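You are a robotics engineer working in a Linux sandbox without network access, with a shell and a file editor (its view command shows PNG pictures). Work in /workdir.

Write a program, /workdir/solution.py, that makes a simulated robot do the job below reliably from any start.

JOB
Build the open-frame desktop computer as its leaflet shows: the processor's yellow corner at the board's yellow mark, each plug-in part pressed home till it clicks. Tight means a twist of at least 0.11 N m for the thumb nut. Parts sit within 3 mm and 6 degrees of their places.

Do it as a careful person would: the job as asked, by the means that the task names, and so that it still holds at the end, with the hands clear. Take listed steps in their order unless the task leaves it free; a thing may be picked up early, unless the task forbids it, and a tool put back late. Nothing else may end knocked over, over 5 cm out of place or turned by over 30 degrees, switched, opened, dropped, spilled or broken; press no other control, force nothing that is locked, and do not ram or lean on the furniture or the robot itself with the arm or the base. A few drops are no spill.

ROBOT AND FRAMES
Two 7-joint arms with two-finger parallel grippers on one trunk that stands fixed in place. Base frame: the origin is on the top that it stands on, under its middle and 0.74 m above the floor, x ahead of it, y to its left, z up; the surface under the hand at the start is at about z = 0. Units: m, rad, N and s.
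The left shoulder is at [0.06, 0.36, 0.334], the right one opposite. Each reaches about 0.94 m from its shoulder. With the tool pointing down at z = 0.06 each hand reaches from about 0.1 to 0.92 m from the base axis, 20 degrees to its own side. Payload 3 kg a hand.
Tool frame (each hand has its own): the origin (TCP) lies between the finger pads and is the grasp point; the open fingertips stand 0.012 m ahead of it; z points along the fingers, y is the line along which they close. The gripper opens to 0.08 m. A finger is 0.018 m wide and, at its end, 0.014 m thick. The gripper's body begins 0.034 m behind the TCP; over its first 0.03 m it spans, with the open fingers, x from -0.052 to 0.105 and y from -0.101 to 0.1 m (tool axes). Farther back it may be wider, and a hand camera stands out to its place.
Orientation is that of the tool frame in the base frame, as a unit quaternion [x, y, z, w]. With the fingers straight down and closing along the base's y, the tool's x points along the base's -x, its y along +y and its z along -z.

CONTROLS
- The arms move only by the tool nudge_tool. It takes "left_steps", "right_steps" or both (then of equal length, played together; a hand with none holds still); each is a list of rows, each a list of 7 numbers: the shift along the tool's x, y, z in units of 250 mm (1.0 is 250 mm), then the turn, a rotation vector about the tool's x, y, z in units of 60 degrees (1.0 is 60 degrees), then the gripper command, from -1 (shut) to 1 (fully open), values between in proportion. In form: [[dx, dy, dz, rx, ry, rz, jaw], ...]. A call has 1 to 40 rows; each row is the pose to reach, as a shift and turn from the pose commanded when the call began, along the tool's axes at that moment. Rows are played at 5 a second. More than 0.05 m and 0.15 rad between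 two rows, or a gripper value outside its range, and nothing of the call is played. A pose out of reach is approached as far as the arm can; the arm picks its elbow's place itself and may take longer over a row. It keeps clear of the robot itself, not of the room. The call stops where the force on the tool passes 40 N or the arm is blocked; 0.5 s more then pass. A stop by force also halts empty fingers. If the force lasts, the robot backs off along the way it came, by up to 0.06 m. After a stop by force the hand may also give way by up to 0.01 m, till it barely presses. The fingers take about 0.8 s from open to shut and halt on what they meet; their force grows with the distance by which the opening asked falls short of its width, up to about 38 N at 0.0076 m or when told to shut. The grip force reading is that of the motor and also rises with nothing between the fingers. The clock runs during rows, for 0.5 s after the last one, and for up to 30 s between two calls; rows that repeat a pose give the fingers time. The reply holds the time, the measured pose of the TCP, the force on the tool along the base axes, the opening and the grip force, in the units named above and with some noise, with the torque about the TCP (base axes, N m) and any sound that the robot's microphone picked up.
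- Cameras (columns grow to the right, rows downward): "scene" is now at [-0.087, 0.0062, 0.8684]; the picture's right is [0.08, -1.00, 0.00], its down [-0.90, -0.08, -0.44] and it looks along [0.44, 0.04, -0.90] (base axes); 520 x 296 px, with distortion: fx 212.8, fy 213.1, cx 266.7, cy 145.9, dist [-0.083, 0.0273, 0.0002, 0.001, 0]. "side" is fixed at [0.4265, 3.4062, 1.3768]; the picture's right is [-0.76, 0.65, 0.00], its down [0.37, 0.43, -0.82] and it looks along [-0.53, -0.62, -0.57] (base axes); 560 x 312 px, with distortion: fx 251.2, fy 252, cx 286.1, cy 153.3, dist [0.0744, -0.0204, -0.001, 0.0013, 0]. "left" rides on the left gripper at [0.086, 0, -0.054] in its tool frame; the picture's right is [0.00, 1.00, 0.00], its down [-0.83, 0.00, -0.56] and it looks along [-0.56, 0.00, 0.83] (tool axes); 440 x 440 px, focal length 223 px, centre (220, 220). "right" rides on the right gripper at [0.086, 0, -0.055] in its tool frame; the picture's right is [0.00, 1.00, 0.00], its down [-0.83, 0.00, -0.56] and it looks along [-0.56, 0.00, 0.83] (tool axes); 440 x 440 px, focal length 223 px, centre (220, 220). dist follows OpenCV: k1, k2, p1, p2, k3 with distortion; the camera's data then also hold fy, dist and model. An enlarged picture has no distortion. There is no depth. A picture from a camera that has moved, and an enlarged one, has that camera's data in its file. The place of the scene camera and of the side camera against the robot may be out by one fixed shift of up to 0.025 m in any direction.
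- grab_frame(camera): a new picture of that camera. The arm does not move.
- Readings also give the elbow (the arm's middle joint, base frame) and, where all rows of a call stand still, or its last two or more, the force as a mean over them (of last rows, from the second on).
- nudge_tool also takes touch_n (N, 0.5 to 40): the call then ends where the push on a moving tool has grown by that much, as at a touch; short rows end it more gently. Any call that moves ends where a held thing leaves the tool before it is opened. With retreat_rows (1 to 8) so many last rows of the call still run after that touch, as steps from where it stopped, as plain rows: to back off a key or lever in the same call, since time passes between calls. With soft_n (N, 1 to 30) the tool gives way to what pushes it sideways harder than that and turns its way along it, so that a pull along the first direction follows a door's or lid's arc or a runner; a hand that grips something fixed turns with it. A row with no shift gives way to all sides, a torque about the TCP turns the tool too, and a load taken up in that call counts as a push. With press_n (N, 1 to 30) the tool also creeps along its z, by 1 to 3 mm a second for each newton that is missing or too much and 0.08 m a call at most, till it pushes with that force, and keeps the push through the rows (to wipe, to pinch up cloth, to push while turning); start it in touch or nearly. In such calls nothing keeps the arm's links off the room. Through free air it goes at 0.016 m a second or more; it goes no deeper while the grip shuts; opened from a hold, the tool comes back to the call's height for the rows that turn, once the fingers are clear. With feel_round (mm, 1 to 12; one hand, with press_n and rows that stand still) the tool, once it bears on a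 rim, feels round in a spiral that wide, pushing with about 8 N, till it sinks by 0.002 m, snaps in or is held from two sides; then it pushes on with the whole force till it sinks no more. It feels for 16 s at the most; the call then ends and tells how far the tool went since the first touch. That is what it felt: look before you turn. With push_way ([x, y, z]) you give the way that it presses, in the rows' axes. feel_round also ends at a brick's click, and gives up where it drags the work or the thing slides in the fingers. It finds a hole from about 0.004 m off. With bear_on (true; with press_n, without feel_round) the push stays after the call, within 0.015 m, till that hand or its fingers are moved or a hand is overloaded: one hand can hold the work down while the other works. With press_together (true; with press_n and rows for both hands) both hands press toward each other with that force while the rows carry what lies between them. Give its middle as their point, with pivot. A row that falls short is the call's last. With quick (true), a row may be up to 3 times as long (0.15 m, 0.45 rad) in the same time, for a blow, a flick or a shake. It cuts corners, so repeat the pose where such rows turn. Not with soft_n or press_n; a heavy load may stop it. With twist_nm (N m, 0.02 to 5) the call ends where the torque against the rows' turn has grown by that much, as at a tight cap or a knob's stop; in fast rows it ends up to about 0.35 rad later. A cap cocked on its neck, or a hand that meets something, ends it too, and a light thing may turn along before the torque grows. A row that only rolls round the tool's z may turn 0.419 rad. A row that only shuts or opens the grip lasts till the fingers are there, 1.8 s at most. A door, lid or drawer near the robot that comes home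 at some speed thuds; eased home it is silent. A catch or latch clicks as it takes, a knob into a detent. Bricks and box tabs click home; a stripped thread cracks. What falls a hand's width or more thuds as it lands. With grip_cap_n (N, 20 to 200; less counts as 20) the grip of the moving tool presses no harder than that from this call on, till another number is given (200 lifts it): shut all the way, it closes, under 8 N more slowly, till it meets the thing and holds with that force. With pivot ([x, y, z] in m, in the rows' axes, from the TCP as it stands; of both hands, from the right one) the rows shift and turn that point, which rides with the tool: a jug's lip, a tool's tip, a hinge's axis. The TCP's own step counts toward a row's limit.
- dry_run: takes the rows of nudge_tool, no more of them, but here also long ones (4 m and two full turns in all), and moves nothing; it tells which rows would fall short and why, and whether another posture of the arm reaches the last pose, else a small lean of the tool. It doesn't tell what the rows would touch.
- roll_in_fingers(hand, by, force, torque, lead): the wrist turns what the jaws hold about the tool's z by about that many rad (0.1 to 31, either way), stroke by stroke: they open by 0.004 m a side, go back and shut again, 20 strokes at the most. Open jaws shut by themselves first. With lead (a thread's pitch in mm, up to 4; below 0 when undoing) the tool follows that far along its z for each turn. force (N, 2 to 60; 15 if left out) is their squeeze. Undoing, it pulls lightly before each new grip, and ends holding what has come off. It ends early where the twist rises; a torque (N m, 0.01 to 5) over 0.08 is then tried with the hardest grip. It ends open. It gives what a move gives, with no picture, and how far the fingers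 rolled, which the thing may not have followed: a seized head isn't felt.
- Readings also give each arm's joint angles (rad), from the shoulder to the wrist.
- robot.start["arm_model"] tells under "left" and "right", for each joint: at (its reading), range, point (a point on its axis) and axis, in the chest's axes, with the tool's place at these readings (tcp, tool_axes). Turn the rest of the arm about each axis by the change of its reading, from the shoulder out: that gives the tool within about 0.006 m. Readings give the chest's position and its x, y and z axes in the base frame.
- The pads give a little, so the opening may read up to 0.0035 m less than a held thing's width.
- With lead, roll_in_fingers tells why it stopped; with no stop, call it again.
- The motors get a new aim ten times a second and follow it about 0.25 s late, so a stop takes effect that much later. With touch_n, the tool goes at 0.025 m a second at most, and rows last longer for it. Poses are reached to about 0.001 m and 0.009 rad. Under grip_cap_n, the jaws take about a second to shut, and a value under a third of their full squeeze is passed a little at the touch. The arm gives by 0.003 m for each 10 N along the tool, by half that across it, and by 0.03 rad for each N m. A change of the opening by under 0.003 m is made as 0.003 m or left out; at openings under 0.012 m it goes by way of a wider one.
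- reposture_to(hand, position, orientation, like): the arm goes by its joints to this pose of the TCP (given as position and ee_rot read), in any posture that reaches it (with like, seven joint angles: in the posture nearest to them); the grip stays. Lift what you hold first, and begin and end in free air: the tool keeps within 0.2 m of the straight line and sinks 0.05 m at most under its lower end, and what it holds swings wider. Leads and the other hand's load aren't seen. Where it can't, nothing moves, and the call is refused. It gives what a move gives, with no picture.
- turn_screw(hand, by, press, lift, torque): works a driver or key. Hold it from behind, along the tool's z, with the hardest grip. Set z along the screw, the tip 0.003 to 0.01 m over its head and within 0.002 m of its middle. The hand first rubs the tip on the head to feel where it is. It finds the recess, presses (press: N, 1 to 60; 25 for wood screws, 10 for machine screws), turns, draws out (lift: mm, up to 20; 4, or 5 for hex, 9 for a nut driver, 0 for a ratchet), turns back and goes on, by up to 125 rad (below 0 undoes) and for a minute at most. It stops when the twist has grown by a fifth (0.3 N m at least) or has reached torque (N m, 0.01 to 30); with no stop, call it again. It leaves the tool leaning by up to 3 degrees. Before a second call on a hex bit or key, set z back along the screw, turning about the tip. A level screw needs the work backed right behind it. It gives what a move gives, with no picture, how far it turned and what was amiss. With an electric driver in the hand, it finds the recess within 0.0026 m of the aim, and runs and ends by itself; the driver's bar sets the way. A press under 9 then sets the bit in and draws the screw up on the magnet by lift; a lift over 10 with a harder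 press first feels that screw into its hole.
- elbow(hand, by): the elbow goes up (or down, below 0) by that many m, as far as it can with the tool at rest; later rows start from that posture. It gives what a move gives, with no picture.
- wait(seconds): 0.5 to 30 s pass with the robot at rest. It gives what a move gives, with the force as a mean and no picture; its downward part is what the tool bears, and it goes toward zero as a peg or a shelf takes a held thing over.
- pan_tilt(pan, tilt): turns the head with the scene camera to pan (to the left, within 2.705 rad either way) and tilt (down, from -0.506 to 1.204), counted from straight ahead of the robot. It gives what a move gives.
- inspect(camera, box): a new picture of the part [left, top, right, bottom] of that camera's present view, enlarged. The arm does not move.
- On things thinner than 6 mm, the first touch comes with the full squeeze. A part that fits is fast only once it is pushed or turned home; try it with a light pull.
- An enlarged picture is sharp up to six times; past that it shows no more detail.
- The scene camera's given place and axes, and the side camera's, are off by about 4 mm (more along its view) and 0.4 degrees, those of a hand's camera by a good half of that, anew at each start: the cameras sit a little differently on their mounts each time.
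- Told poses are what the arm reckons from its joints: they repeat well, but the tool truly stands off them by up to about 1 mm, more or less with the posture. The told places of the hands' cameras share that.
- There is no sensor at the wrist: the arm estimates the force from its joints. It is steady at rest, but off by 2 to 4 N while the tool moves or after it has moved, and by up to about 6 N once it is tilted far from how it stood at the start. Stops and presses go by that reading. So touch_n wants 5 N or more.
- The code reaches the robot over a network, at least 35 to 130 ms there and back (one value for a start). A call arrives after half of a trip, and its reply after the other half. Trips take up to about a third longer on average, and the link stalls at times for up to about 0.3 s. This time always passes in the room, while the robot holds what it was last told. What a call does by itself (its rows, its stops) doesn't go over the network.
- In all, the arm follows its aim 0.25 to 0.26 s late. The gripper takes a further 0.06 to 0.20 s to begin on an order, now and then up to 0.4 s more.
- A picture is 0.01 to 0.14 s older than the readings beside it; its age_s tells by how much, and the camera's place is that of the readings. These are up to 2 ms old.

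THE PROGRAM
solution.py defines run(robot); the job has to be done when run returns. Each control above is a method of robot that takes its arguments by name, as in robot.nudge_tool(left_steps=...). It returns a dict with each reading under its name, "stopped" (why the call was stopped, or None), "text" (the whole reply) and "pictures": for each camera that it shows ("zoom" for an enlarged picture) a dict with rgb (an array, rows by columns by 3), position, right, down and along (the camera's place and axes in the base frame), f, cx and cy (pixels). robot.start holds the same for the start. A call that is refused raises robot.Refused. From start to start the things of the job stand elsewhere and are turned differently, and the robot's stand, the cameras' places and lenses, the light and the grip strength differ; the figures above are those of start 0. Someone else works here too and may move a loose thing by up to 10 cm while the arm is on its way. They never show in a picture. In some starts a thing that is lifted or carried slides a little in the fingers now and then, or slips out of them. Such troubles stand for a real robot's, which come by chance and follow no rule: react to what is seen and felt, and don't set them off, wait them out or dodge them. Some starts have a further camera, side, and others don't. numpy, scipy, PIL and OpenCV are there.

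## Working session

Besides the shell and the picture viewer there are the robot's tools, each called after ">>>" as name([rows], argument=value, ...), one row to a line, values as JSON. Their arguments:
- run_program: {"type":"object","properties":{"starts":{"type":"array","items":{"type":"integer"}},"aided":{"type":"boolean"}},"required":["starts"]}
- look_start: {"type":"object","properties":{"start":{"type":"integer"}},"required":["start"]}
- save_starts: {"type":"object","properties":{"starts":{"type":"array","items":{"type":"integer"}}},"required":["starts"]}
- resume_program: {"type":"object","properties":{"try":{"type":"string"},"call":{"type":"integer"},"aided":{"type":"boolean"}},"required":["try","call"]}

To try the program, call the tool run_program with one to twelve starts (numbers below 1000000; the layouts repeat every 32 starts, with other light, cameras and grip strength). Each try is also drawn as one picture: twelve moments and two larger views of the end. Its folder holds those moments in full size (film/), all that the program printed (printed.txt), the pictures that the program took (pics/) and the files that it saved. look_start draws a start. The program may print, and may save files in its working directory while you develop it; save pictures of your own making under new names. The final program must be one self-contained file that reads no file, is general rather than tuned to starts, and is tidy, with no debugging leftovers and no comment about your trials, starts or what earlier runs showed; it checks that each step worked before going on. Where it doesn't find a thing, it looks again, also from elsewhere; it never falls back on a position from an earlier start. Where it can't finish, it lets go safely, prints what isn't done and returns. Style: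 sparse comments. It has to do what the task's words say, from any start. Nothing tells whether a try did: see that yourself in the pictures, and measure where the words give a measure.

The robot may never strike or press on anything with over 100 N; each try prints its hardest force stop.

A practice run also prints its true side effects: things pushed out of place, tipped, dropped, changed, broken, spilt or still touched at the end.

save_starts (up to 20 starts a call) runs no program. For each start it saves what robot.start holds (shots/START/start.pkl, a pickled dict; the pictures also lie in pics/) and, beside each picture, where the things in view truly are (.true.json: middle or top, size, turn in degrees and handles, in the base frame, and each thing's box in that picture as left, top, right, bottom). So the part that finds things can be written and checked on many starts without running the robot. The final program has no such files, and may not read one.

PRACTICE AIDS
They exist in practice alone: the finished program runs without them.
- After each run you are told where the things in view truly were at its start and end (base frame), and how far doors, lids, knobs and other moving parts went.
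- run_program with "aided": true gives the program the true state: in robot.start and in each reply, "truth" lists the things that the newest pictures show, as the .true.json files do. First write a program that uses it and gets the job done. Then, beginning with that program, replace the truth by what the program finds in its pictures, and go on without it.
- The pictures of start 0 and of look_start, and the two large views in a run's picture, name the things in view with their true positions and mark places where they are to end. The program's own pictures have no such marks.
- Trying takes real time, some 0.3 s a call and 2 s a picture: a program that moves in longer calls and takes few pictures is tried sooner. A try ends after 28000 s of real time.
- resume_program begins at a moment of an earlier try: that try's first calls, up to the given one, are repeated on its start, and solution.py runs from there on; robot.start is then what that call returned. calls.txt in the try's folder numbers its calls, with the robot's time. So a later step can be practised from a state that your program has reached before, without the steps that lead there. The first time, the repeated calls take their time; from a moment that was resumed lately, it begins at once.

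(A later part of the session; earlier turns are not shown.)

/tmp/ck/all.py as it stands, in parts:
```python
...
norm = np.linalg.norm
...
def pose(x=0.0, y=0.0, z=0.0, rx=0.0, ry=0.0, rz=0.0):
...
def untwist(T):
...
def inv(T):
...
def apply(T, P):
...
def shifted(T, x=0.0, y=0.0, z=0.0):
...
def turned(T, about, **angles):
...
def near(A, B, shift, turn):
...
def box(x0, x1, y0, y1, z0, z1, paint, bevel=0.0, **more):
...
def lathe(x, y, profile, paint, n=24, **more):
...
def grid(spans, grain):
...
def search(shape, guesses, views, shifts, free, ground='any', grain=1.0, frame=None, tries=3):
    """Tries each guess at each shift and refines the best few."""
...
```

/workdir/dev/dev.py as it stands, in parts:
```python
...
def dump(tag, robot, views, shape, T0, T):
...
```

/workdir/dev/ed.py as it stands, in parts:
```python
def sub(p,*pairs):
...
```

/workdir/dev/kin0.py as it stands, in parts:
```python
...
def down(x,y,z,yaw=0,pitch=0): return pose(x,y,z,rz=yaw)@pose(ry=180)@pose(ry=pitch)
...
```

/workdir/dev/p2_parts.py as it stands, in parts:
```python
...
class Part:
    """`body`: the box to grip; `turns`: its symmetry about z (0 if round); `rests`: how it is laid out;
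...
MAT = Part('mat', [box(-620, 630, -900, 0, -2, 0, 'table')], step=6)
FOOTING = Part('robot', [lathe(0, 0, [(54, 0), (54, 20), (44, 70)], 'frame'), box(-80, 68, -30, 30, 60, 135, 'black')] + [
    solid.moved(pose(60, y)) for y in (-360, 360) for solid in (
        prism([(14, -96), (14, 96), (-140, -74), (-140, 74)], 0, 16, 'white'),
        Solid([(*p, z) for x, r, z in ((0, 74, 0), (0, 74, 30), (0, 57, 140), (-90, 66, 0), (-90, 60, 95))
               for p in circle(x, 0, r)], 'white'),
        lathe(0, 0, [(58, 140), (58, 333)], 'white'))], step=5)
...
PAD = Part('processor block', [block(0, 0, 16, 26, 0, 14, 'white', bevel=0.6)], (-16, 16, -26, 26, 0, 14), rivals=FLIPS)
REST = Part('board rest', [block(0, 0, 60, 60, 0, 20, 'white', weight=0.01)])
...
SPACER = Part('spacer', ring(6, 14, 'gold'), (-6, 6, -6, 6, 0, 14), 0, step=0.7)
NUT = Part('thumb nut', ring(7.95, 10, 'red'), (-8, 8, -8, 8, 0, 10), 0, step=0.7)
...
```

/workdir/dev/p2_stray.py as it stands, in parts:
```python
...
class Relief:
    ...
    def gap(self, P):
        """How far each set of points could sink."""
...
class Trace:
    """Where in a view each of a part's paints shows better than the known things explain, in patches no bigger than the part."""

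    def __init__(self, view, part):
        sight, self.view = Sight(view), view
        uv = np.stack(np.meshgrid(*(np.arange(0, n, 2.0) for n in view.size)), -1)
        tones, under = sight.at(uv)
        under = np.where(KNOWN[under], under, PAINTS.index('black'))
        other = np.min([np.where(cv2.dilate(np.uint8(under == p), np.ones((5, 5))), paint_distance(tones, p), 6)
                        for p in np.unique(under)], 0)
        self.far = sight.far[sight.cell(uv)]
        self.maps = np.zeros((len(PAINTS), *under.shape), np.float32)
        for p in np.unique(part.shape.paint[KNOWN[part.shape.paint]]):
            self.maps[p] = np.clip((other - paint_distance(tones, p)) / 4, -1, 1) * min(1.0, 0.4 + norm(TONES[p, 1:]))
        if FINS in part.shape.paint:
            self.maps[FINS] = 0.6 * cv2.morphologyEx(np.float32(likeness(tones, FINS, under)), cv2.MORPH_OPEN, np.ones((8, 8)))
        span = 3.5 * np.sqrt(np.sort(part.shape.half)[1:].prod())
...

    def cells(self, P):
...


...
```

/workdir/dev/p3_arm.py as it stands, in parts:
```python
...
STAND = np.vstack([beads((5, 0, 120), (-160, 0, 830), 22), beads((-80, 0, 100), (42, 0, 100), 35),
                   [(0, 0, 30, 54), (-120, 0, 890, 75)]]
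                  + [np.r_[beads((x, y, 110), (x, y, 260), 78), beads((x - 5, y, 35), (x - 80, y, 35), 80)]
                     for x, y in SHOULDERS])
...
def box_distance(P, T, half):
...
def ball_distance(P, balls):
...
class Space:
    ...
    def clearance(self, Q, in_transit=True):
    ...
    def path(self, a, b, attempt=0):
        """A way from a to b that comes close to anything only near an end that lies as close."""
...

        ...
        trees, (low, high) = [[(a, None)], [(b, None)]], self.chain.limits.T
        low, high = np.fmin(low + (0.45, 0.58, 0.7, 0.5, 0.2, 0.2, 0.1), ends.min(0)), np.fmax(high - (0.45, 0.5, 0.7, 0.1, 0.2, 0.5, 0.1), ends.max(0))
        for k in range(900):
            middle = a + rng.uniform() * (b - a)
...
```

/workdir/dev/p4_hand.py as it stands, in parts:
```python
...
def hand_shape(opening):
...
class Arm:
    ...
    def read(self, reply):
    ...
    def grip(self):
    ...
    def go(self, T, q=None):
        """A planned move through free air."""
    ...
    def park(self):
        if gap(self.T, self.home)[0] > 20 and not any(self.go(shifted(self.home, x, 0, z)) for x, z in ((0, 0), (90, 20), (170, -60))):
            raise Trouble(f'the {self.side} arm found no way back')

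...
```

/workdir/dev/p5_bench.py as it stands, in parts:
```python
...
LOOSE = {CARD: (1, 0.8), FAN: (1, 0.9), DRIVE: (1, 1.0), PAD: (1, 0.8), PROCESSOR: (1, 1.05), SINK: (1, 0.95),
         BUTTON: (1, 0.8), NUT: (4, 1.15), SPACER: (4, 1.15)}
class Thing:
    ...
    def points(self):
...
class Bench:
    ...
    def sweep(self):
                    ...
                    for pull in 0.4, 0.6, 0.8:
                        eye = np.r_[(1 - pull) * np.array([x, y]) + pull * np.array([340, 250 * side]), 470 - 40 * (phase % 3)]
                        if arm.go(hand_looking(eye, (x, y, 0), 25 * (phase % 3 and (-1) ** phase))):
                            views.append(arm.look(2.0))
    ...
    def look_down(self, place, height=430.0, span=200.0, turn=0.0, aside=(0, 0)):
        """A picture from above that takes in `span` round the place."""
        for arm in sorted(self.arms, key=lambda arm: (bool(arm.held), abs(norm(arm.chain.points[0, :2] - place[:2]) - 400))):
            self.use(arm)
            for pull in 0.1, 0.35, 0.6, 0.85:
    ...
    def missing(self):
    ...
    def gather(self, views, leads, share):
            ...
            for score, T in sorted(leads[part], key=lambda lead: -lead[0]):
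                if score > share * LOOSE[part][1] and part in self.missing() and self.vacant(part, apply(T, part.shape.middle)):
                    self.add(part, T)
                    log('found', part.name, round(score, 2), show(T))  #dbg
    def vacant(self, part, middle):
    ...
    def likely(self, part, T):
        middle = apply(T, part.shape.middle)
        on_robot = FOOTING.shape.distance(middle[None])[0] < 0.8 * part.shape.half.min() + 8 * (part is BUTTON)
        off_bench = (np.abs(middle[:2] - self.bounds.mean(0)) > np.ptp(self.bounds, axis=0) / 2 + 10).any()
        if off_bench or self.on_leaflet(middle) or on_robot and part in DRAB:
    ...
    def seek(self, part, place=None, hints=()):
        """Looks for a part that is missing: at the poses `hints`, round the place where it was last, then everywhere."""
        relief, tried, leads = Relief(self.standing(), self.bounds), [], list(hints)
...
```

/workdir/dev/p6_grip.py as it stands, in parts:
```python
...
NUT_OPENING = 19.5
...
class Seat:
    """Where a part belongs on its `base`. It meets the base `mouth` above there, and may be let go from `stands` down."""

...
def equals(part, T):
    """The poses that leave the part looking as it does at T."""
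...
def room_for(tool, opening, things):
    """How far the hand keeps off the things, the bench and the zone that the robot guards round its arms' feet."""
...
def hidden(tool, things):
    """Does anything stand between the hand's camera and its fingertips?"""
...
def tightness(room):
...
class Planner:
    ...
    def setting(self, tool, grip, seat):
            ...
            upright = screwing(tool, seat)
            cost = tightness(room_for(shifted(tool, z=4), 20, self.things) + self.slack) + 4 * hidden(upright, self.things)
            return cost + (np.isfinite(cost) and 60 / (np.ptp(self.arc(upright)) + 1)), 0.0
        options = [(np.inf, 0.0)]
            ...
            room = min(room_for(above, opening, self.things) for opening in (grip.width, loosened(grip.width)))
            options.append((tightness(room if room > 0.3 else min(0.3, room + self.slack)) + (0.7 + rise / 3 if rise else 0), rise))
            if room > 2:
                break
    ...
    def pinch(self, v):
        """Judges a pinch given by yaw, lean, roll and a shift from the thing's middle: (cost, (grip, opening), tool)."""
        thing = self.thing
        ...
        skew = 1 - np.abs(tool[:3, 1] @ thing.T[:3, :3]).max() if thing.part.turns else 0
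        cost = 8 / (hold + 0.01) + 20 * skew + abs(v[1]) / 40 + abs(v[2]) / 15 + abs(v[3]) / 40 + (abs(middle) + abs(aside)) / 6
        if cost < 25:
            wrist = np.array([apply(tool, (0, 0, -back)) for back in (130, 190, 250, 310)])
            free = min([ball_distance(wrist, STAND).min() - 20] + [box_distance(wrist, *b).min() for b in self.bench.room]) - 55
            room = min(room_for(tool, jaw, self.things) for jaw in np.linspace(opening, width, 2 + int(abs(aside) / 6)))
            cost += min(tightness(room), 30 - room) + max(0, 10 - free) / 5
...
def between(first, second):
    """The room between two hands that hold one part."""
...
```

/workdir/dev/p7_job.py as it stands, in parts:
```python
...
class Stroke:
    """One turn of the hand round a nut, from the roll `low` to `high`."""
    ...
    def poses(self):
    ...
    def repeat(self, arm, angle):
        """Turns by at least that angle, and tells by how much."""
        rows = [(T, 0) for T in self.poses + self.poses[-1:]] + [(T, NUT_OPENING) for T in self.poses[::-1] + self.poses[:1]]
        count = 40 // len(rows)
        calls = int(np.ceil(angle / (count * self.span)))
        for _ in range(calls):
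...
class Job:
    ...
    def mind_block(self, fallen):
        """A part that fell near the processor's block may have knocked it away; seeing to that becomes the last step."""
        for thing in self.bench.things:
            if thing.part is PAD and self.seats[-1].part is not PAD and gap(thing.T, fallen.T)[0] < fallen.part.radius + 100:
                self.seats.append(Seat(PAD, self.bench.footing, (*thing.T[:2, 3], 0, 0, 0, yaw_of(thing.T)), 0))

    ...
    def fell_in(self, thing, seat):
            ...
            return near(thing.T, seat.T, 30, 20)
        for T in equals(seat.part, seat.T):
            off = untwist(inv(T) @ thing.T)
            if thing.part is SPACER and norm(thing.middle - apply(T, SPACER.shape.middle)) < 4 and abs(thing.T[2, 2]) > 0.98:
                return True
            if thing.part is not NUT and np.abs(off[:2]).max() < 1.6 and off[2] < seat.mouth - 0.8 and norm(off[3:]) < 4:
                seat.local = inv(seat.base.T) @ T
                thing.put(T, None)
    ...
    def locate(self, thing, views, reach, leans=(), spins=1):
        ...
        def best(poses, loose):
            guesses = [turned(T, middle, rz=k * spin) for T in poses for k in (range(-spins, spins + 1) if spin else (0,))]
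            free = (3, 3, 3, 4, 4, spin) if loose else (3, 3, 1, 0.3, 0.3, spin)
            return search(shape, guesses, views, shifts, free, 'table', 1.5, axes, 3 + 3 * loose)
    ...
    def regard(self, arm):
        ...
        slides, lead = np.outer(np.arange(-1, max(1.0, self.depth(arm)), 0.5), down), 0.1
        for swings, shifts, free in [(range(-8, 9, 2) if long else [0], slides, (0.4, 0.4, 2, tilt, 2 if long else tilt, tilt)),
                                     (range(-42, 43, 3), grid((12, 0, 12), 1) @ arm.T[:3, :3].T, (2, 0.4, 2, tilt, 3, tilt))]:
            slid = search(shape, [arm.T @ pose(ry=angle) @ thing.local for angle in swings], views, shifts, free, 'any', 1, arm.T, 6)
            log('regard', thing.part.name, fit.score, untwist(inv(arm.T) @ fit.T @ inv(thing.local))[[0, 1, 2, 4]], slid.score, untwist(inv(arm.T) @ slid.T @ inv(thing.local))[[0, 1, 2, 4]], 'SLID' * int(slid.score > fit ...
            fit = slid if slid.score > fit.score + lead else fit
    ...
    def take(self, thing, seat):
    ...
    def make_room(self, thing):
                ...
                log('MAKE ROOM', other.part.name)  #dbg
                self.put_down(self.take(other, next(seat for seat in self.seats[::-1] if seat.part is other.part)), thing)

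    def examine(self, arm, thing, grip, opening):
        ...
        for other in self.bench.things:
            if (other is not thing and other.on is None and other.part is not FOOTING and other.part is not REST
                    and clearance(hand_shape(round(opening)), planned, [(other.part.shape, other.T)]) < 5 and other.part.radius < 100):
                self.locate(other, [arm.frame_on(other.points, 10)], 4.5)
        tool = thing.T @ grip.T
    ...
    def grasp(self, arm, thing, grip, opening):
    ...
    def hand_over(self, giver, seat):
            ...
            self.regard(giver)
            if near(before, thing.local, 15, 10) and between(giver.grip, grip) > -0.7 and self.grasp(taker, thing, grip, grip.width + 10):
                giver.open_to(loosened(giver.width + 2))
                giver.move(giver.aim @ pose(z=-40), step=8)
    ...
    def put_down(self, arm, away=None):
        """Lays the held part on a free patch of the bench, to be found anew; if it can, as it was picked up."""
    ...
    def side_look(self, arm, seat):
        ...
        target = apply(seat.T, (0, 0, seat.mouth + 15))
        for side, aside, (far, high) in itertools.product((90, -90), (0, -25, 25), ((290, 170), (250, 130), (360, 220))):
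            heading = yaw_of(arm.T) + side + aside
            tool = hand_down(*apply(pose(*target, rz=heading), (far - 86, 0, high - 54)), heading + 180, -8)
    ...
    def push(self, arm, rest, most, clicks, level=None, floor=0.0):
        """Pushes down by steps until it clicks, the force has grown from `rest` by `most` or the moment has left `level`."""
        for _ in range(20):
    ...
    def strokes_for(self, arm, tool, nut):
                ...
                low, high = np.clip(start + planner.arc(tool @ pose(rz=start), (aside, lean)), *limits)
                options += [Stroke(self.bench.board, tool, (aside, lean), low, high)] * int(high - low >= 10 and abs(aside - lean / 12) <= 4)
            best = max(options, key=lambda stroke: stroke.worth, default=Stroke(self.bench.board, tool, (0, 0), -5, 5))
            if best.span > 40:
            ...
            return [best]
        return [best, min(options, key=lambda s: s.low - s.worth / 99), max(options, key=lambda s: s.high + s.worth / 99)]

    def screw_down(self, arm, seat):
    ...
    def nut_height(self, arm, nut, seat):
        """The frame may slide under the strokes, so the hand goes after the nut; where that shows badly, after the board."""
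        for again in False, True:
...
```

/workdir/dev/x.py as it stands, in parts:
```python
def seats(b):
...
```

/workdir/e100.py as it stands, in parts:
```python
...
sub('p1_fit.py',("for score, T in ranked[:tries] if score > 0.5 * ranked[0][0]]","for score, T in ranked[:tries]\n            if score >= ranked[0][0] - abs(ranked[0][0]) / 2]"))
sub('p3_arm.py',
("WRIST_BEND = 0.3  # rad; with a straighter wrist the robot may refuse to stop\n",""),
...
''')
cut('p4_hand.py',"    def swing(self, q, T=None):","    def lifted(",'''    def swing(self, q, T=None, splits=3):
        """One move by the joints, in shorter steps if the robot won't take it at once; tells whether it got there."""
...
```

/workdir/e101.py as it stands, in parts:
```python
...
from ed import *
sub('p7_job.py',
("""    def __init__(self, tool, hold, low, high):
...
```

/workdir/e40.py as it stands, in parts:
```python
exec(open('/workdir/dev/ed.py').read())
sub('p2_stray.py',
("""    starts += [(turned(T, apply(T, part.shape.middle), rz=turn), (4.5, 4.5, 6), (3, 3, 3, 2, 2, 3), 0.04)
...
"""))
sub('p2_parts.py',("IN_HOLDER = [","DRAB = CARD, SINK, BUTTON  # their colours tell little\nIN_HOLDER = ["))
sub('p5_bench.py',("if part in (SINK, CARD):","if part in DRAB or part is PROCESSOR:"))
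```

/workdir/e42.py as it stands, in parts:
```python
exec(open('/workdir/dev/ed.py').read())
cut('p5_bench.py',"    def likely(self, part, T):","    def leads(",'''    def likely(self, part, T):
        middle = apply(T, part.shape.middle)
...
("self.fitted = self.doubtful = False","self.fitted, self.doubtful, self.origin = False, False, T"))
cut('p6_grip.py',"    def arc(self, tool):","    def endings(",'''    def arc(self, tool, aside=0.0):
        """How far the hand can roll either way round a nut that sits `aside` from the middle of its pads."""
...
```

```bash
cd /workdir && python3 - <<'EOF'
import sys; sys.path.insert(0,'dev')
from ed import *
sub('p2_stray.py',('"""Where in a view each of a part\'s paints shows better than the known things explain, in patches no bigger than the part."""',
 '"""Where in a view each of a part\'s paints shows, unexplained by the known things, in patches of its size."""'))
sub('p3_arm.py',("""        low, high = np.fmin(low + (0.45, 0.58, 0.7, 0.5, 0.2, 0.2, 0.1), ends.min(0)), np.fmax(high - (0.45, 0.5, 0.7, 0.1, 0.2, 0.5, 0.1), ends.max(0))
""","""        low = np.fmin(low + (0.45, 0.58, 0.7, 0.5, 0.2, 0.2, 0.1), ends.min(0))
        high = np.fmax(high - (0.45, 0.5, 0.7, 0.1, 0.2, 0.5, 0.1), ends.max(0))
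"""))
sub('p2_parts.py',("""FOOTING = Part('robot', [lathe(0, 0, [(54, 0), (54, 20), (44, 70)], 'frame'), box(-80, 68, -30, 30, 60, 135, 'black')] + [
""","""FOOTING = Part('robot', [
    lathe(0, 0, [(54, 0), (54, 20), (44, 70)], 'frame'), box(-80, 68, -30, 30, 60, 135, 'black')] + [
"""))
sub('p4_hand.py',("""        if gap(self.T, self.home)[0] > 20 and not any(self.go(shifted(self.home, x, 0, z)) for x, z in ((0, 0), (90, 20), (170, -60))):
""","""        places = [shifted(self.home, x, 0, z) for x, z in ((0, 0), (90, 20), (170, -60))]
        if gap(self.T, self.home)[0] > 20 and not any(self.go(T) for T in places):
"""))
sub('p5_bench.py',('"""Looks for a part that is missing: at the poses `hints`, round the place where it was last, then everywhere."""',
 '"""Looks for a missing part: at the poses `hints`, round the place where it was last, then everywhere."""'),
("""        for arm in sorted(self.arms, key=lambda arm: (bool(arm.held), abs(norm(arm.chain.points[0, :2] - place[:2]) - 400))):
""","""        stretch = {arm: abs(norm(arm.chain.points[0, :2] - place[:2]) - 400) for arm in self.arms}
        for arm in sorted(self.arms, key=lambda arm: (bool(arm.held), stretch[arm])):
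"""),
("""                if score > share * LOOSE[part][1] and part in self.missing() and self.vacant(part, apply(T, part.shape.middle)):
""","""                middle = apply(T, part.shape.middle)
                if score > share * LOOSE[part][1] and part in self.missing() and self.vacant(part, middle):
"""),
("""                        eye = np.r_[(1 - pull) * np.array([x, y]) + pull * np.array([340, 250 * side]), 470 - 40 * (phase % 3)]
""","""                        eye = (x + pull * (340 - x), y + pull * (250 * side - y), 470 - 40 * (phase % 3))
"""))
sub('p6_grip.py',('"""Where a part belongs on its `base`. It meets the base `mouth` above there, and may be let go from `stands` down."""',
 '"""Where a part belongs on its `base`. It meets the base `mouth` above there; it may be let go `stands` above."""'),
('"""Judges a pinch given by yaw, lean, roll and a shift from the thing\'s middle: (cost, (grip, opening), tool)."""',
 '"""Judges a pinch of yaw, lean, roll and shift from the thing\'s middle: (cost, (grip, opening), tool)."""'),
("""            cost = tightness(room_for(shifted(tool, z=4), 20, self.things) + self.slack) + 4 * hidden(upright, self.things)
""","""            room = room_for(shifted(tool, z=4), 20, self.things)
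            cost = tightness(room + self.slack) + 4 * hidden(upright, self.things)
"""),
("""            options.append((tightness(room if room > 0.3 else min(0.3, room + self.slack)) + (0.7 + rise / 3 if rise else 0), rise))
""","""            cost = tightness(room if room > 0.3 else min(0.3, room + self.slack))
            options.append((cost + (0.7 + rise / 3 if rise else 0), rise))
"""),
("""        cost = 8 / (hold + 0.01) + 20 * skew + abs(v[1]) / 40 + abs(v[2]) / 15 + abs(v[3]) / 40 + (abs(middle) + abs(aside)) / 6
""","""        cost = 8 / (hold + 0.01) + 20 * skew + (np.abs(v[1:4]) / (40, 15, 40)).sum() + (abs(middle) + abs(aside)) / 6
"""),
("""            free = min([ball_distance(wrist, STAND).min() - 20] + [box_distance(wrist, *b).min() for b in self.bench.room]) - 55
""","""            free = np.min([ball_distance(wrist, STAND) - 20] + [box_distance(wrist, *b) for b in self.bench.room]) - 55
"""))
sub('p7_job.py',
("""        rows = [(T, 0) for T in self.poses + self.poses[-1:]] + [(T, NUT_OPENING) for T in self.poses[::-1] + self.poses[:1]]
""","""        rows = [(T, 0) for T in self.poses + self.poses[-1:]]
        rows += [(T, NUT_OPENING) for T in self.poses[::-1] + self.poses[:1]]
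"""),
("A part that fell near the processor's block may have knocked it away; seeing to that becomes the last step.","A part that fell near the processor's block may have knocked it away; that is seen to at the end."),
("""            if thing.part is PAD and self.seats[-1].part is not PAD and gap(thing.T, fallen.T)[0] < fallen.part.radius + 100:
""","""            close = gap(thing.T, fallen.T)[0] < fallen.part.radius + 100
            if thing.part is PAD and close and self.seats[-1].part is not PAD:
"""),
("""            if thing.part is SPACER and norm(thing.middle - apply(T, SPACER.shape.middle)) < 4 and abs(thing.T[2, 2]) > 0.98:
                return True
            if thing.part is not NUT and np.abs(off[:2]).max() < 1.6 and off[2] < seat.mouth - 0.8 and norm(off[3:]) < 4:
""","""            if np.abs(off[:2]).max() < 1.6 and off[2] < seat.mouth - 0.8 and norm(off[3:]) < 4:
"""),
("""        for T in equals(seat.part, seat.T):
            off = untwist(inv(T) @ thing.T)
""","""        if thing.part is SPACER and abs(thing.T[2, 2]) > 0.98:
            if norm(thing.middle - apply(seat.T, SPACER.shape.middle)) < 4:
                return True
        for T in equals(seat.part, seat.T) if thing.part is not NUT else ():
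            off = untwist(inv(T) @ thing.T)
"""),
("""            guesses = [turned(T, middle, rz=k * spin) for T in poses for k in (range(-spins, spins + 1) if spin else (0,))]
""","""            guesses = [turned(T, middle, rz=a) for T in poses for a in np.unique(spin * np.arange(-spins, spins + 1))]
"""),
("""        for swings, shifts, free in [(range(-8, 9, 2) if long else [0], slides, (0.4, 0.4, 2, tilt, 2 if long else tilt, tilt)),
                                     (range(-42, 43, 3), grid((12, 0, 12), 1) @ arm.T[:3, :3].T, (2, 0.4, 2, tilt, 3, tilt))]:
            slid = search(shape, [arm.T @ pose(ry=angle) @ thing.local for angle in swings], views, shifts, free, 'any', 1, arm.T, 6)
""","""        small = range(-8, 9, 2) if long else [0], slides, (0.4, 0.4, 2, tilt, 2 if long else tilt, tilt)
        large = range(-42, 43, 3), grid((12, 0, 12), 1) @ arm.T[:3, :3].T, (2, 0.4, 2, tilt, 3, tilt)
        for swings, shifts, free in small, large:
            guesses = [arm.T @ pose(ry=angle) @ thing.local for angle in swings]
            slid = search(shape, guesses, views, shifts, free, 'any', 1, arm.T, 6)
"""),
("""                self.put_down(self.take(other, next(seat for seat in self.seats[::-1] if seat.part is other.part)), thing)
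""","""                seat = next(seat for seat in self.seats[::-1] if seat.part is other.part)
                self.put_down(self.take(other, seat), thing)
"""),
("""            if (other is not thing and other.on is None and other.part is not FOOTING and other.part is not REST
                    and clearance(hand_shape(round(opening)), planned, [(other.part.shape, other.T)]) < 5 and other.part.radius < 100):
""","""            if (other is not thing and other.on is None and other.part is not REST and other.part.radius < 100
                    and clearance(hand_shape(round(opening)), planned, [(other.part.shape, other.T)]) < 5):
"""),
("""            if near(before, thing.local, 15, 10) and between(giver.grip, grip) > -0.7 and self.grasp(taker, thing, grip, grip.width + 10):
""","""            steady = near(before, thing.local, 15, 10) and between(giver.grip, grip) > -0.7
            if steady and self.grasp(taker, thing, grip, grip.width + 10):
"""),
("""        for side, aside, (far, high) in itertools.product((90, -90), (0, -25, 25), ((290, 170), (250, 130), (360, 220))):
""","""        stances = (290, 170), (250, 130), (360, 220)
        for side, aside, (far, high) in itertools.product((90, -90), (0, -25, 25), stances):
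"""),
("Pushes down by steps until it clicks, the force has grown from `rest` by `most` or the moment has left `level`.","Pushes down by steps till it clicks, the force is `most` over `rest` or the moment has left `level`."),
("""                options += [Stroke(self.bench.board, tool, (aside, lean), low, high)] * int(high - low >= 10 and abs(aside - lean / 12) <= 4)
""","""                if high - low >= 10 and abs(aside - lean / 12) <= 4:
                    options.append(Stroke(self.bench.board, tool, (aside, lean), low, high))
"""),
("""        return [best, min(options, key=lambda s: s.low - s.worth / 99), max(options, key=lambda s: s.high + s.worth / 99)]
""","""        first = min(options, key=lambda stroke: stroke.low - stroke.worth / 99)
        return [best, first, max(options, key=lambda stroke: stroke.high + stroke.worth / 99)]
"""),
("The frame may slide under the strokes, so the hand goes after the nut; where that shows badly, after the board.","The frame may slide under the strokes, so the hand follows the nut, or the board if the nut shows badly."))
EOF
cat > wrap.py <<'EOF'
import sys,glob,tokenize,io,ast
W=120
def wrap(src):
    lines=src.split('\n'); toks=list(tokenize.generate_tokens(io.StringIO(src).readline)); stack=[]; cands={}
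    for a,t in zip([None]+toks,toks):
        if stack and a and a.end[0]==t.start[0]:
            kind=None
            if t.string=='for': kind=0
            elif a.string==',': kind=1
            elif t.string in('if','and','or'): kind=1
            elif t.string in('+','-','*','@','/') and (a.type in(tokenize.NAME,tokenize.NUMBER) or a.string in ')]') and t.start[1]>a.end[1]: kind=2+(t.string in '*@/')
            if kind is not None: cands.setdefault(t.start[0]-1,[]).append((len(stack),kind,a.end[1],t.start[1],stack[-1]))
        if t.string in('(','[','{') and t.type==tokenize.OP: stack.append(t.end[1])
        if t.string in(')',']','}') and t.type==tokenize.OP: stack.pop()
    for i,l in reversed(list(enumerate(lines))):
        if len(l)>W and not l.endswith('#dbg'):
            c=[(d,k,abs(e-0.72*len(l)),e,s,ind) for d,k,e,s,ind in cands.get(i,[]) if e<=W and ind+len(l)-s<=W]
            if not c: print('CANNOT',l); continue
            d,k,_,e,s,ind=min(c); lines[i:i+1]=[l[:e],' '*ind+l[s:]]; print(lines[i]); print(lines[i+1])
    return '\n'.join(lines)
for f in sorted(glob.glob('dev/p[0-9]_*.py')):
    s=open(f).read(); n=wrap(s); assert ast.dump(ast.parse(s))==ast.dump(ast.parse(n)); 
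    if len(sys.argv)>1: open(f,'w').write(n)
EOF
python3 wrap.py
```

```text
            trust = np.full(len(o.uv),
                            min(1.0, 100 / o.weight.sum()) / (0.4 * max(1.0, span * np.median(o.scale))) ** 2)
            for (i, j), key, w in zip(np.round(flat @ pose(rz=yaw)[:2, :2].T).astype(int) + pad,
                                      [*keys, *paints], weights):
        self.layers = {k: self.seen * cv2.dilate(steps[k] - 0.6 * steps[k - 4], np.ones((3, 3)))[::2, ::2]
                       for k in range(8)}
        steps = [soft(2 * norm(dx * np.cos(a) + dy * np.sin(a), axis=-1))
                 for a in np.arange(8, dtype=np.float32) * np.pi / 8]
STOCKED = Part('card holder', HOLDER.shape.solids + [s.moved(T) for part, T in IN_HOLDER for s in part.shape.solids],
               step=2.5)
                              box(-54, 90, -17, -0.8, 11, 65.5, 'blue', bevel=0.8),
                              box(-59.3, -58, -17, 1.8, 9, 70, 'steel')],
POWER = Part('power module',
             [block(0, 0, 3.4, 24, 0, 11, 'black'), block(0, 0, 4.5, 25, 10.5, 40, 'purple', bevel=0.6)],
                   disc(0, 0, 25.8, -0.01, 'black', 48), block(0, 0, 26, 1.5, -0.1, 0, 'orange'),
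                   block(0, 0, 1.5, 26, -0.1, 0, 'orange')]
PROCESSOR = Part('processor',
                 [block(0, 0, 20, 20, 0, 1.4, 'pcb'), block(0, 0, 16.5, 16.5, 1.4, 4.5, 'steel', bevel=0.35),
        best = np.concatenate([ids[np.argsort(-scores[ids])[:int(100 * spread) + 2]]
                               for ids in map(np.flatnonzero, ups == np.c_[:6])])
    turns = Rotation.from_rotvec(np.outer(rng.uniform(0, 7, 3 * count),
                                          (0, 0, 1))) * lying[rng.integers(6, size=3 * count)]
        middles = spots - np.outer(relief.gap(skin(part)[0] @ R.transpose(0, 2, 1) + spots[:, None] * (1, 1, 0)),
                                   (0, 0, 1))
            self.maps[FINS] = 0.6 * cv2.morphologyEx(np.float32(likeness(tones, FINS, under)),
                                                     cv2.MORPH_OPEN, np.ones((8, 8)))
        return (P[..., 2]
                - self.heights[i.clip(0, len(self.heights) - 1), j.clip(0, self.heights.shape[1] - 1)]).min(-1)
        seeds = [(s, heading, 0.25, 0, 2.3, 0, 0.9, roll) for s in (0, -90, 90, -190, 190)
                 for roll in (-2.6, -0.8, 1.0)]
HAND_BALLS = np.array([(0, y, -68, 38) for y in (-68, -23, 23, 68)]
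                      + [(82, 0, -66, 33), (45, 0, -88, 22), (-38, 0, -63, 26)]
        stops = [q for a, b in zip(path, path[1:])
                 for q in np.linspace(a, b, int(np.abs(b - a)[:6].max() / 1.2) + 2)[1:]]
        steps = [[*(untwist(inv(self.aim) @ T) / np.repeat([250, 60], 3)).tolist(), float(jaw) / 40 - 1]
                 for T, jaw in rows]
    ends = np.array([(edge + np.outer((1, 1, 0), (0, opening / 2, 0))) * (1, side, 1)
                     for edge in PAD_EDGES for side in (-1, 1)])
                least = min(least, other.distance(corners).min(),
                            shape.distance(apply(back @ S, edges)).min(initial=least))
    return Shape(solids
                 + [Solid([(a * x, side * (opening / 2 + y), z) for x, y, z in outline for a in (-1, 1)], 'finger')
            views = self.dress(self.look_down(base.middle, 430, 260, turn), base,
                               *(t for t in self.things if t.on is base))
        found += [settle(relief, traces, part, place, part.radius / 2 + 8, 400)[0]
                  for place in traces_on(relief, traces, part)]
                           for view in self.look_down(place, height, span, 0,
                                                      0.4 * height * pose(rz=turn + 60)[:2, 0])])
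        self.room = [(pose(foot + 675, 0, 0), np.array([500, 2000, 2000])),
                     (pose(0, y - 1122, 0), np.array([2000, 500, 2000])),
        return max(((fit.score + 0.5 * sight.painted(part.shape, fit.T)[0], fit.T) for fit in fits),
                   key=lambda pair: pair[0])
        mat = search(MAT.shape, [shifted(leaflet.T, 180)], [wide], grid((60, 60, 0), 6),
                     (8, 8, 15, 0.1, 0.1, 0.5), 'any', 6)
            view.others = self.standing(*but, *view.moving) + [pair
                                                               for key, pair in view.moving.items() if key not in but]
        return [(T @ pose(*shape.middle), shape.half)
                for shape, T in self.standing() if shape not in (LEAFLET.shape, FOOTING.shape)]
        return [(thing.part.shape, thing.T)
                for thing in self.things if thing not in but and not isinstance(thing.on, Arm)]
        (cost, extra, tool), arm = min(((self.easiest(arm, options), arm) for arm in self.bench.arms),
                                       key=lambda pair: pair[0][0])
    return any(shape.cast(apply(inv(T), eye), unit(sight)[None] @ T[:3, :3])[0][0] < norm(sight) - 3
               for shape, T in things)
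            fit = search(NUT.shape, [nut.T], views, grid((0, 1, 5), 0.5) @ upright[:3, :3].T,
                         (0.1, 1, 2, 0, 0, 0), 'any', 0.5, upright)
            fit = search(thing.part.shape, guesses, self.bench.dress(views, thing),
                         grid((5, 0, 5), 1) @ arm.T[:3, :3].T,
        fit = search(base.part.shape, [base.T], views, grid((4, 4, 0), 1), (2, 2, 1, 0, 0, 0.5),
                     'table', 1, pose(*target))
            return search(base.part.shape, guesses, views, grid((reach, reach, 0), grain), (3, 3, 1, 0, 0, 1),
                          'table', grain, pose(*place))
            room = min(room_for(shifted(tool, z=8), opening, planner.things),
                       clearance(shape, tool @ thing.local, planner.things))
        free = np.min([box_distance(spots, *b) for b in bench.boxes() + bench.room]
                      + [ball_distance(spots, STAND) - 100], 0)
            cost, grip = min(((cost + tightness(between(giver.grip, second) + 0.7), second)
                              for cost, second in seconds),
        loose = [other
                 for other in self.bench.things if other is not thing and other.part in needed and not other.fitted]
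            fit = max(fits,
                      key=lambda option: option.score - off_colour(shape, option.T, views) + 0.02 * (option is fit))
            fits = [fit] + [search(shape, [fit.T @ turn], views, grid((3, 3, 0), 1.5),
                                   (3, 3, 1, 0.3, 0.3, 2), 'table', 1.5, axes)
            Seat(BUTTON, board, (76, -46, 1.5), 7.5), Seat(POWER, board, (77, 4, 2), 10),
                      Seat(CARD, board, (-11, -71, 2.5), 9)]
```

```bash
cd /workdir && ls && wc -l dev/*.py && python3 wrap.py
```

```text
bak
dev
e100.py
e101.py
e40.py
e41.py
e42.py
e_a.py
fl.py
lg.py
mk.py
mont.py
pics
runs
sh.py
shots
sk.py
sm.sh
solution.py
start0
t1.py
t10.py
t11.py
t12.py
t13.py
t14.py
t15.py
t16.py
t17.py
t18.py
t19.py
t2.py
t20.py
t21.py
t22.py
t23.py
t24.py
t25.py
t26.py
t3.py
t30.py
t31.py
t32.py
t33.py
t34.py
t35.py
t36.py
t4.py
t40.py
t41.py
t42.py
t43.py
t44.py
t45.py
t46.py
t47.py
t48.py
t49.py
t5.py
t50.py
t51.py
t52.py
t53.py
t54.py
t55.py
t56.py
t6.py
t7.py
t8.py
t9.py
tr.py
v
wrap.py
    53 dev/arm1.py
     7 dev/ck.py
    10 dev/dbg.py
    65 dev/dev.py
    23 dev/e1.py
    18 dev/e2.py
     8 dev/ed.py
    35 dev/kin0.py
    36 dev/lib0.py
    13 dev/m1.py
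    21 dev/m10.py
    26 dev/m11.py
    13 dev/m12.py
    12 dev/m2.py
    15 dev/m3.py
     9 dev/m4.py
    11 dev/m5.py
    31 dev/m6.py
    72 dev/m7.py
    34 dev/m8.py
    36 dev/m9.py
   132 dev/off.py
    90 dev/p0_base.py
   324 dev/p1_fit.py
   165 dev/p2_find.py
   142 dev/p2_parts.py
   156 dev/p2_stray.py
   208 dev/p3_arm.py
   284 dev/p4_hand.py
   256 dev/p5_bench.py
   286 dev/p6_grip.py
   774 dev/p7_job.py
    16 dev/plot.py
    25 dev/x.py
  3406 total
            trust = np.full(len(o.uv),
                            min(1.0, 100 / o.weight.sum()) / (0.4 * max(1.0, span * np.median(o.scale))) ** 2)
            for (i, j), key, w in zip(np.round(flat @ pose(rz=yaw)[:2, :2].T).astype(int) + pad,
                                      [*keys, *paints], weights):
        self.layers = {k: self.seen * cv2.dilate(steps[k] - 0.6 * steps[k - 4], np.ones((3, 3)))[::2, ::2]
                       for k in range(8)}
        steps = [soft(2 * norm(dx * np.cos(a) + dy * np.sin(a), axis=-1))
                 for a in np.arange(8, dtype=np.float32) * np.pi / 8]
STOCKED = Part('card holder', HOLDER.shape.solids + [s.moved(T) for part, T in IN_HOLDER for s in part.shape.solids],
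               step=2.5)
                              box(-54, 90, -17, -0.8, 11, 65.5, 'blue', bevel=0.8),
                              box(-59.3, -58, -17, 1.8, 9, 70, 'steel')],
POWER = Part('power module',
             [block(0, 0, 3.4, 24, 0, 11, 'black'), block(0, 0, 4.5, 25, 10.5, 40, 'purple', bevel=0.6)],
                   disc(0, 0, 25.8, -0.01, 'black', 48), block(0, 0, 26, 1.5, -0.1, 0, 'orange'),
                   block(0, 0, 1.5, 26, -0.1, 0, 'orange')]
PROCESSOR = Part('processor',
                 [block(0, 0, 20, 20, 0, 1.4, 'pcb'), block(0, 0, 16.5, 16.5, 1.4, 4.5, 'steel', bevel=0.35),
        best = np.concatenate([ids[np.argsort(-scores[ids])[:int(100 * spread) + 2]]
                               for ids in map(np.flatnonzero, ups == np.c_[:6])])
    turns = Rotation.from_rotvec(np.outer(rng.uniform(0, 7, 3 * count),
                                          (0, 0, 1))) * lying[rng.integers(6, size=3 * count)]
        middles = spots - np.outer(relief.gap(skin(part)[0] @ R.transpose(0, 2, 1) + spots[:, None] * (1, 1, 0)),
                                   (0, 0, 1))
            self.maps[FINS] = 0.6 * cv2.morphologyEx(np.float32(likeness(tones, FINS, under)),
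                                                     cv2.MORPH_OPEN, np.ones((8, 8)))
        return (P[..., 2]
                - self.heights[i.clip(0, len(self.heights) - 1), j.clip(0, self.heights.shape[1] - 1)]).min(-1)
        seeds = [(s, heading, 0.25, 0, 2.3, 0, 0.9, roll) for s in (0, -90, 90, -190, 190)
                 for roll in (-2.6, -0.8, 1.0)]
HAND_BALLS = np.array([(0, y, -68, 38) for y in (-68, -23, 23, 68)]
                      + [(82, 0, -66, 33), (45, 0, -88, 22), (-38, 0, -63, 26)]
        stops = [q for a, b in zip(path, path[1:])
                 for q in np.linspace(a, b, int(np.abs(b - a)[:6].max() / 1.2) + 2)[1:]]
        steps = [[*(untwist(inv(self.aim) @ T) / np.repeat([250, 60], 3)).tolist(), float(jaw) / 40 - 1]
                 for T, jaw in rows]
    ends = np.array([(edge + np.outer((1, 1, 0), (0, opening / 2, 0))) * (1, side, 1)
                     for edge in PAD_EDGES for side in (-1, 1)])
                least = min(least, other.distance(corners).min(),
                            shape.distance(apply(back @ S, edges)).min(initial=least))
    return Shape(solids
                 + [Solid([(a * x, side * (opening / 2 + y), z) for x, y, z in outline for a in (-1, 1)], 'finger')
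            views = self.dress(self.look_down(base.middle, 430, 260, turn), base,
                               *(t for t in self.things if t.on is base))
        found += [settle(relief, traces, part, place, part.radius / 2 + 8, 400)[0]
                  for place in traces_on(relief, traces, part)]
                           for view in self.look_down(place, height, span, 0,
                                                      0.4 * height * pose(rz=turn + 60)[:2, 0])])
        self.room = [(pose(foot + 675, 0, 0), np.array([500, 2000, 2000])),
                     (pose(0, y - 1122, 0), np.array([2000, 500, 2000])),
        return max(((fit.score + 0.5 * sight.painted(part.shape, fit.T)[0], fit.T) for fit in fits),
                   key=lambda pair: pair[0])
        mat = search(MAT.shape, [shifted(leaflet.T, 180)], [wide], grid((60, 60, 0), 6),
                     (8, 8, 15, 0.1, 0.1, 0.5), 'any', 6)
            view.others = self.standing(*but, *view.moving) + [pair
                                                               for key, pair in view.moving.items() if key not in but]
        return [(T @ pose(*shape.middle), shape.half)
                for shape, T in self.standing() if shape not in (LEAFLET.shape, FOOTING.shape)]
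        return [(thing.part.shape, thing.T)
                for thing in self.things if thing not in but and not isinstance(thing.on, Arm)]
        (cost, extra, tool), arm = min(((self.easiest(arm, options), arm) for arm in self.bench.arms),
                                       key=lambda pair: pair[0][0])
    return any(shape.cast(apply(inv(T), eye), unit(sight)[None] @ T[:3, :3])[0][0] < norm(sight) - 3
               for shape, T in things)
            fit = search(NUT.shape, [nut.T], views, grid((0, 1, 5), 0.5) @ upright[:3, :3].T,
                         (0.1, 1, 2, 0, 0, 0), 'any', 0.5, upright)
            fit = search(thing.part.shape, guesses, self.bench.dress(views, thing),
                         grid((5, 0, 5), 1) @ arm.T[:3, :3].T,
        fit = search(base.part.shape, [base.T], views, grid((4, 4, 0), 1), (2, 2, 1, 0, 0, 0.5),
                     'table', 1, pose(*target))
            return search(base.part.shape, guesses, views, grid((reach, reach, 0), grain), (3, 3, 1, 0, 0, 1),
                          'table', grain, pose(*place))
            room = min(room_for(shifted(tool, z=8), opening, planner.things),
                       clearance(shape, tool @ thing.local, planner.things))
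        free = np.min([box_distance(spots, *b) for b in bench.boxes() + bench.room]
                      + [ball_distance(spots, STAND) - 100], 0)
            cost, grip = min(((cost + tightness(between(giver.grip, second) + 0.7), second)
                              for cost, second in seconds),
        loose = [other
                 for other in self.bench.things if other is not thing and other.part in needed and not other.fitted]
            fit = max(fits,
                      key=lambda option: option.score - off_colour(shape, option.T, views) + 0.02 * (option is fit))
            fits = [fit] + [search(shape, [fit.T @ turn], views, grid((3, 3, 0), 1.5),
                                   (3, 3, 1, 0.3, 0.3, 2), 'table', 1.5, axes)
            Seat(BUTTON, board, (76, -46, 1.5), 7.5), Seat(POWER, board, (77, 4, 2), 10),
                      Seat(CARD, board, (-11, -71, 2.5), 9)]
```

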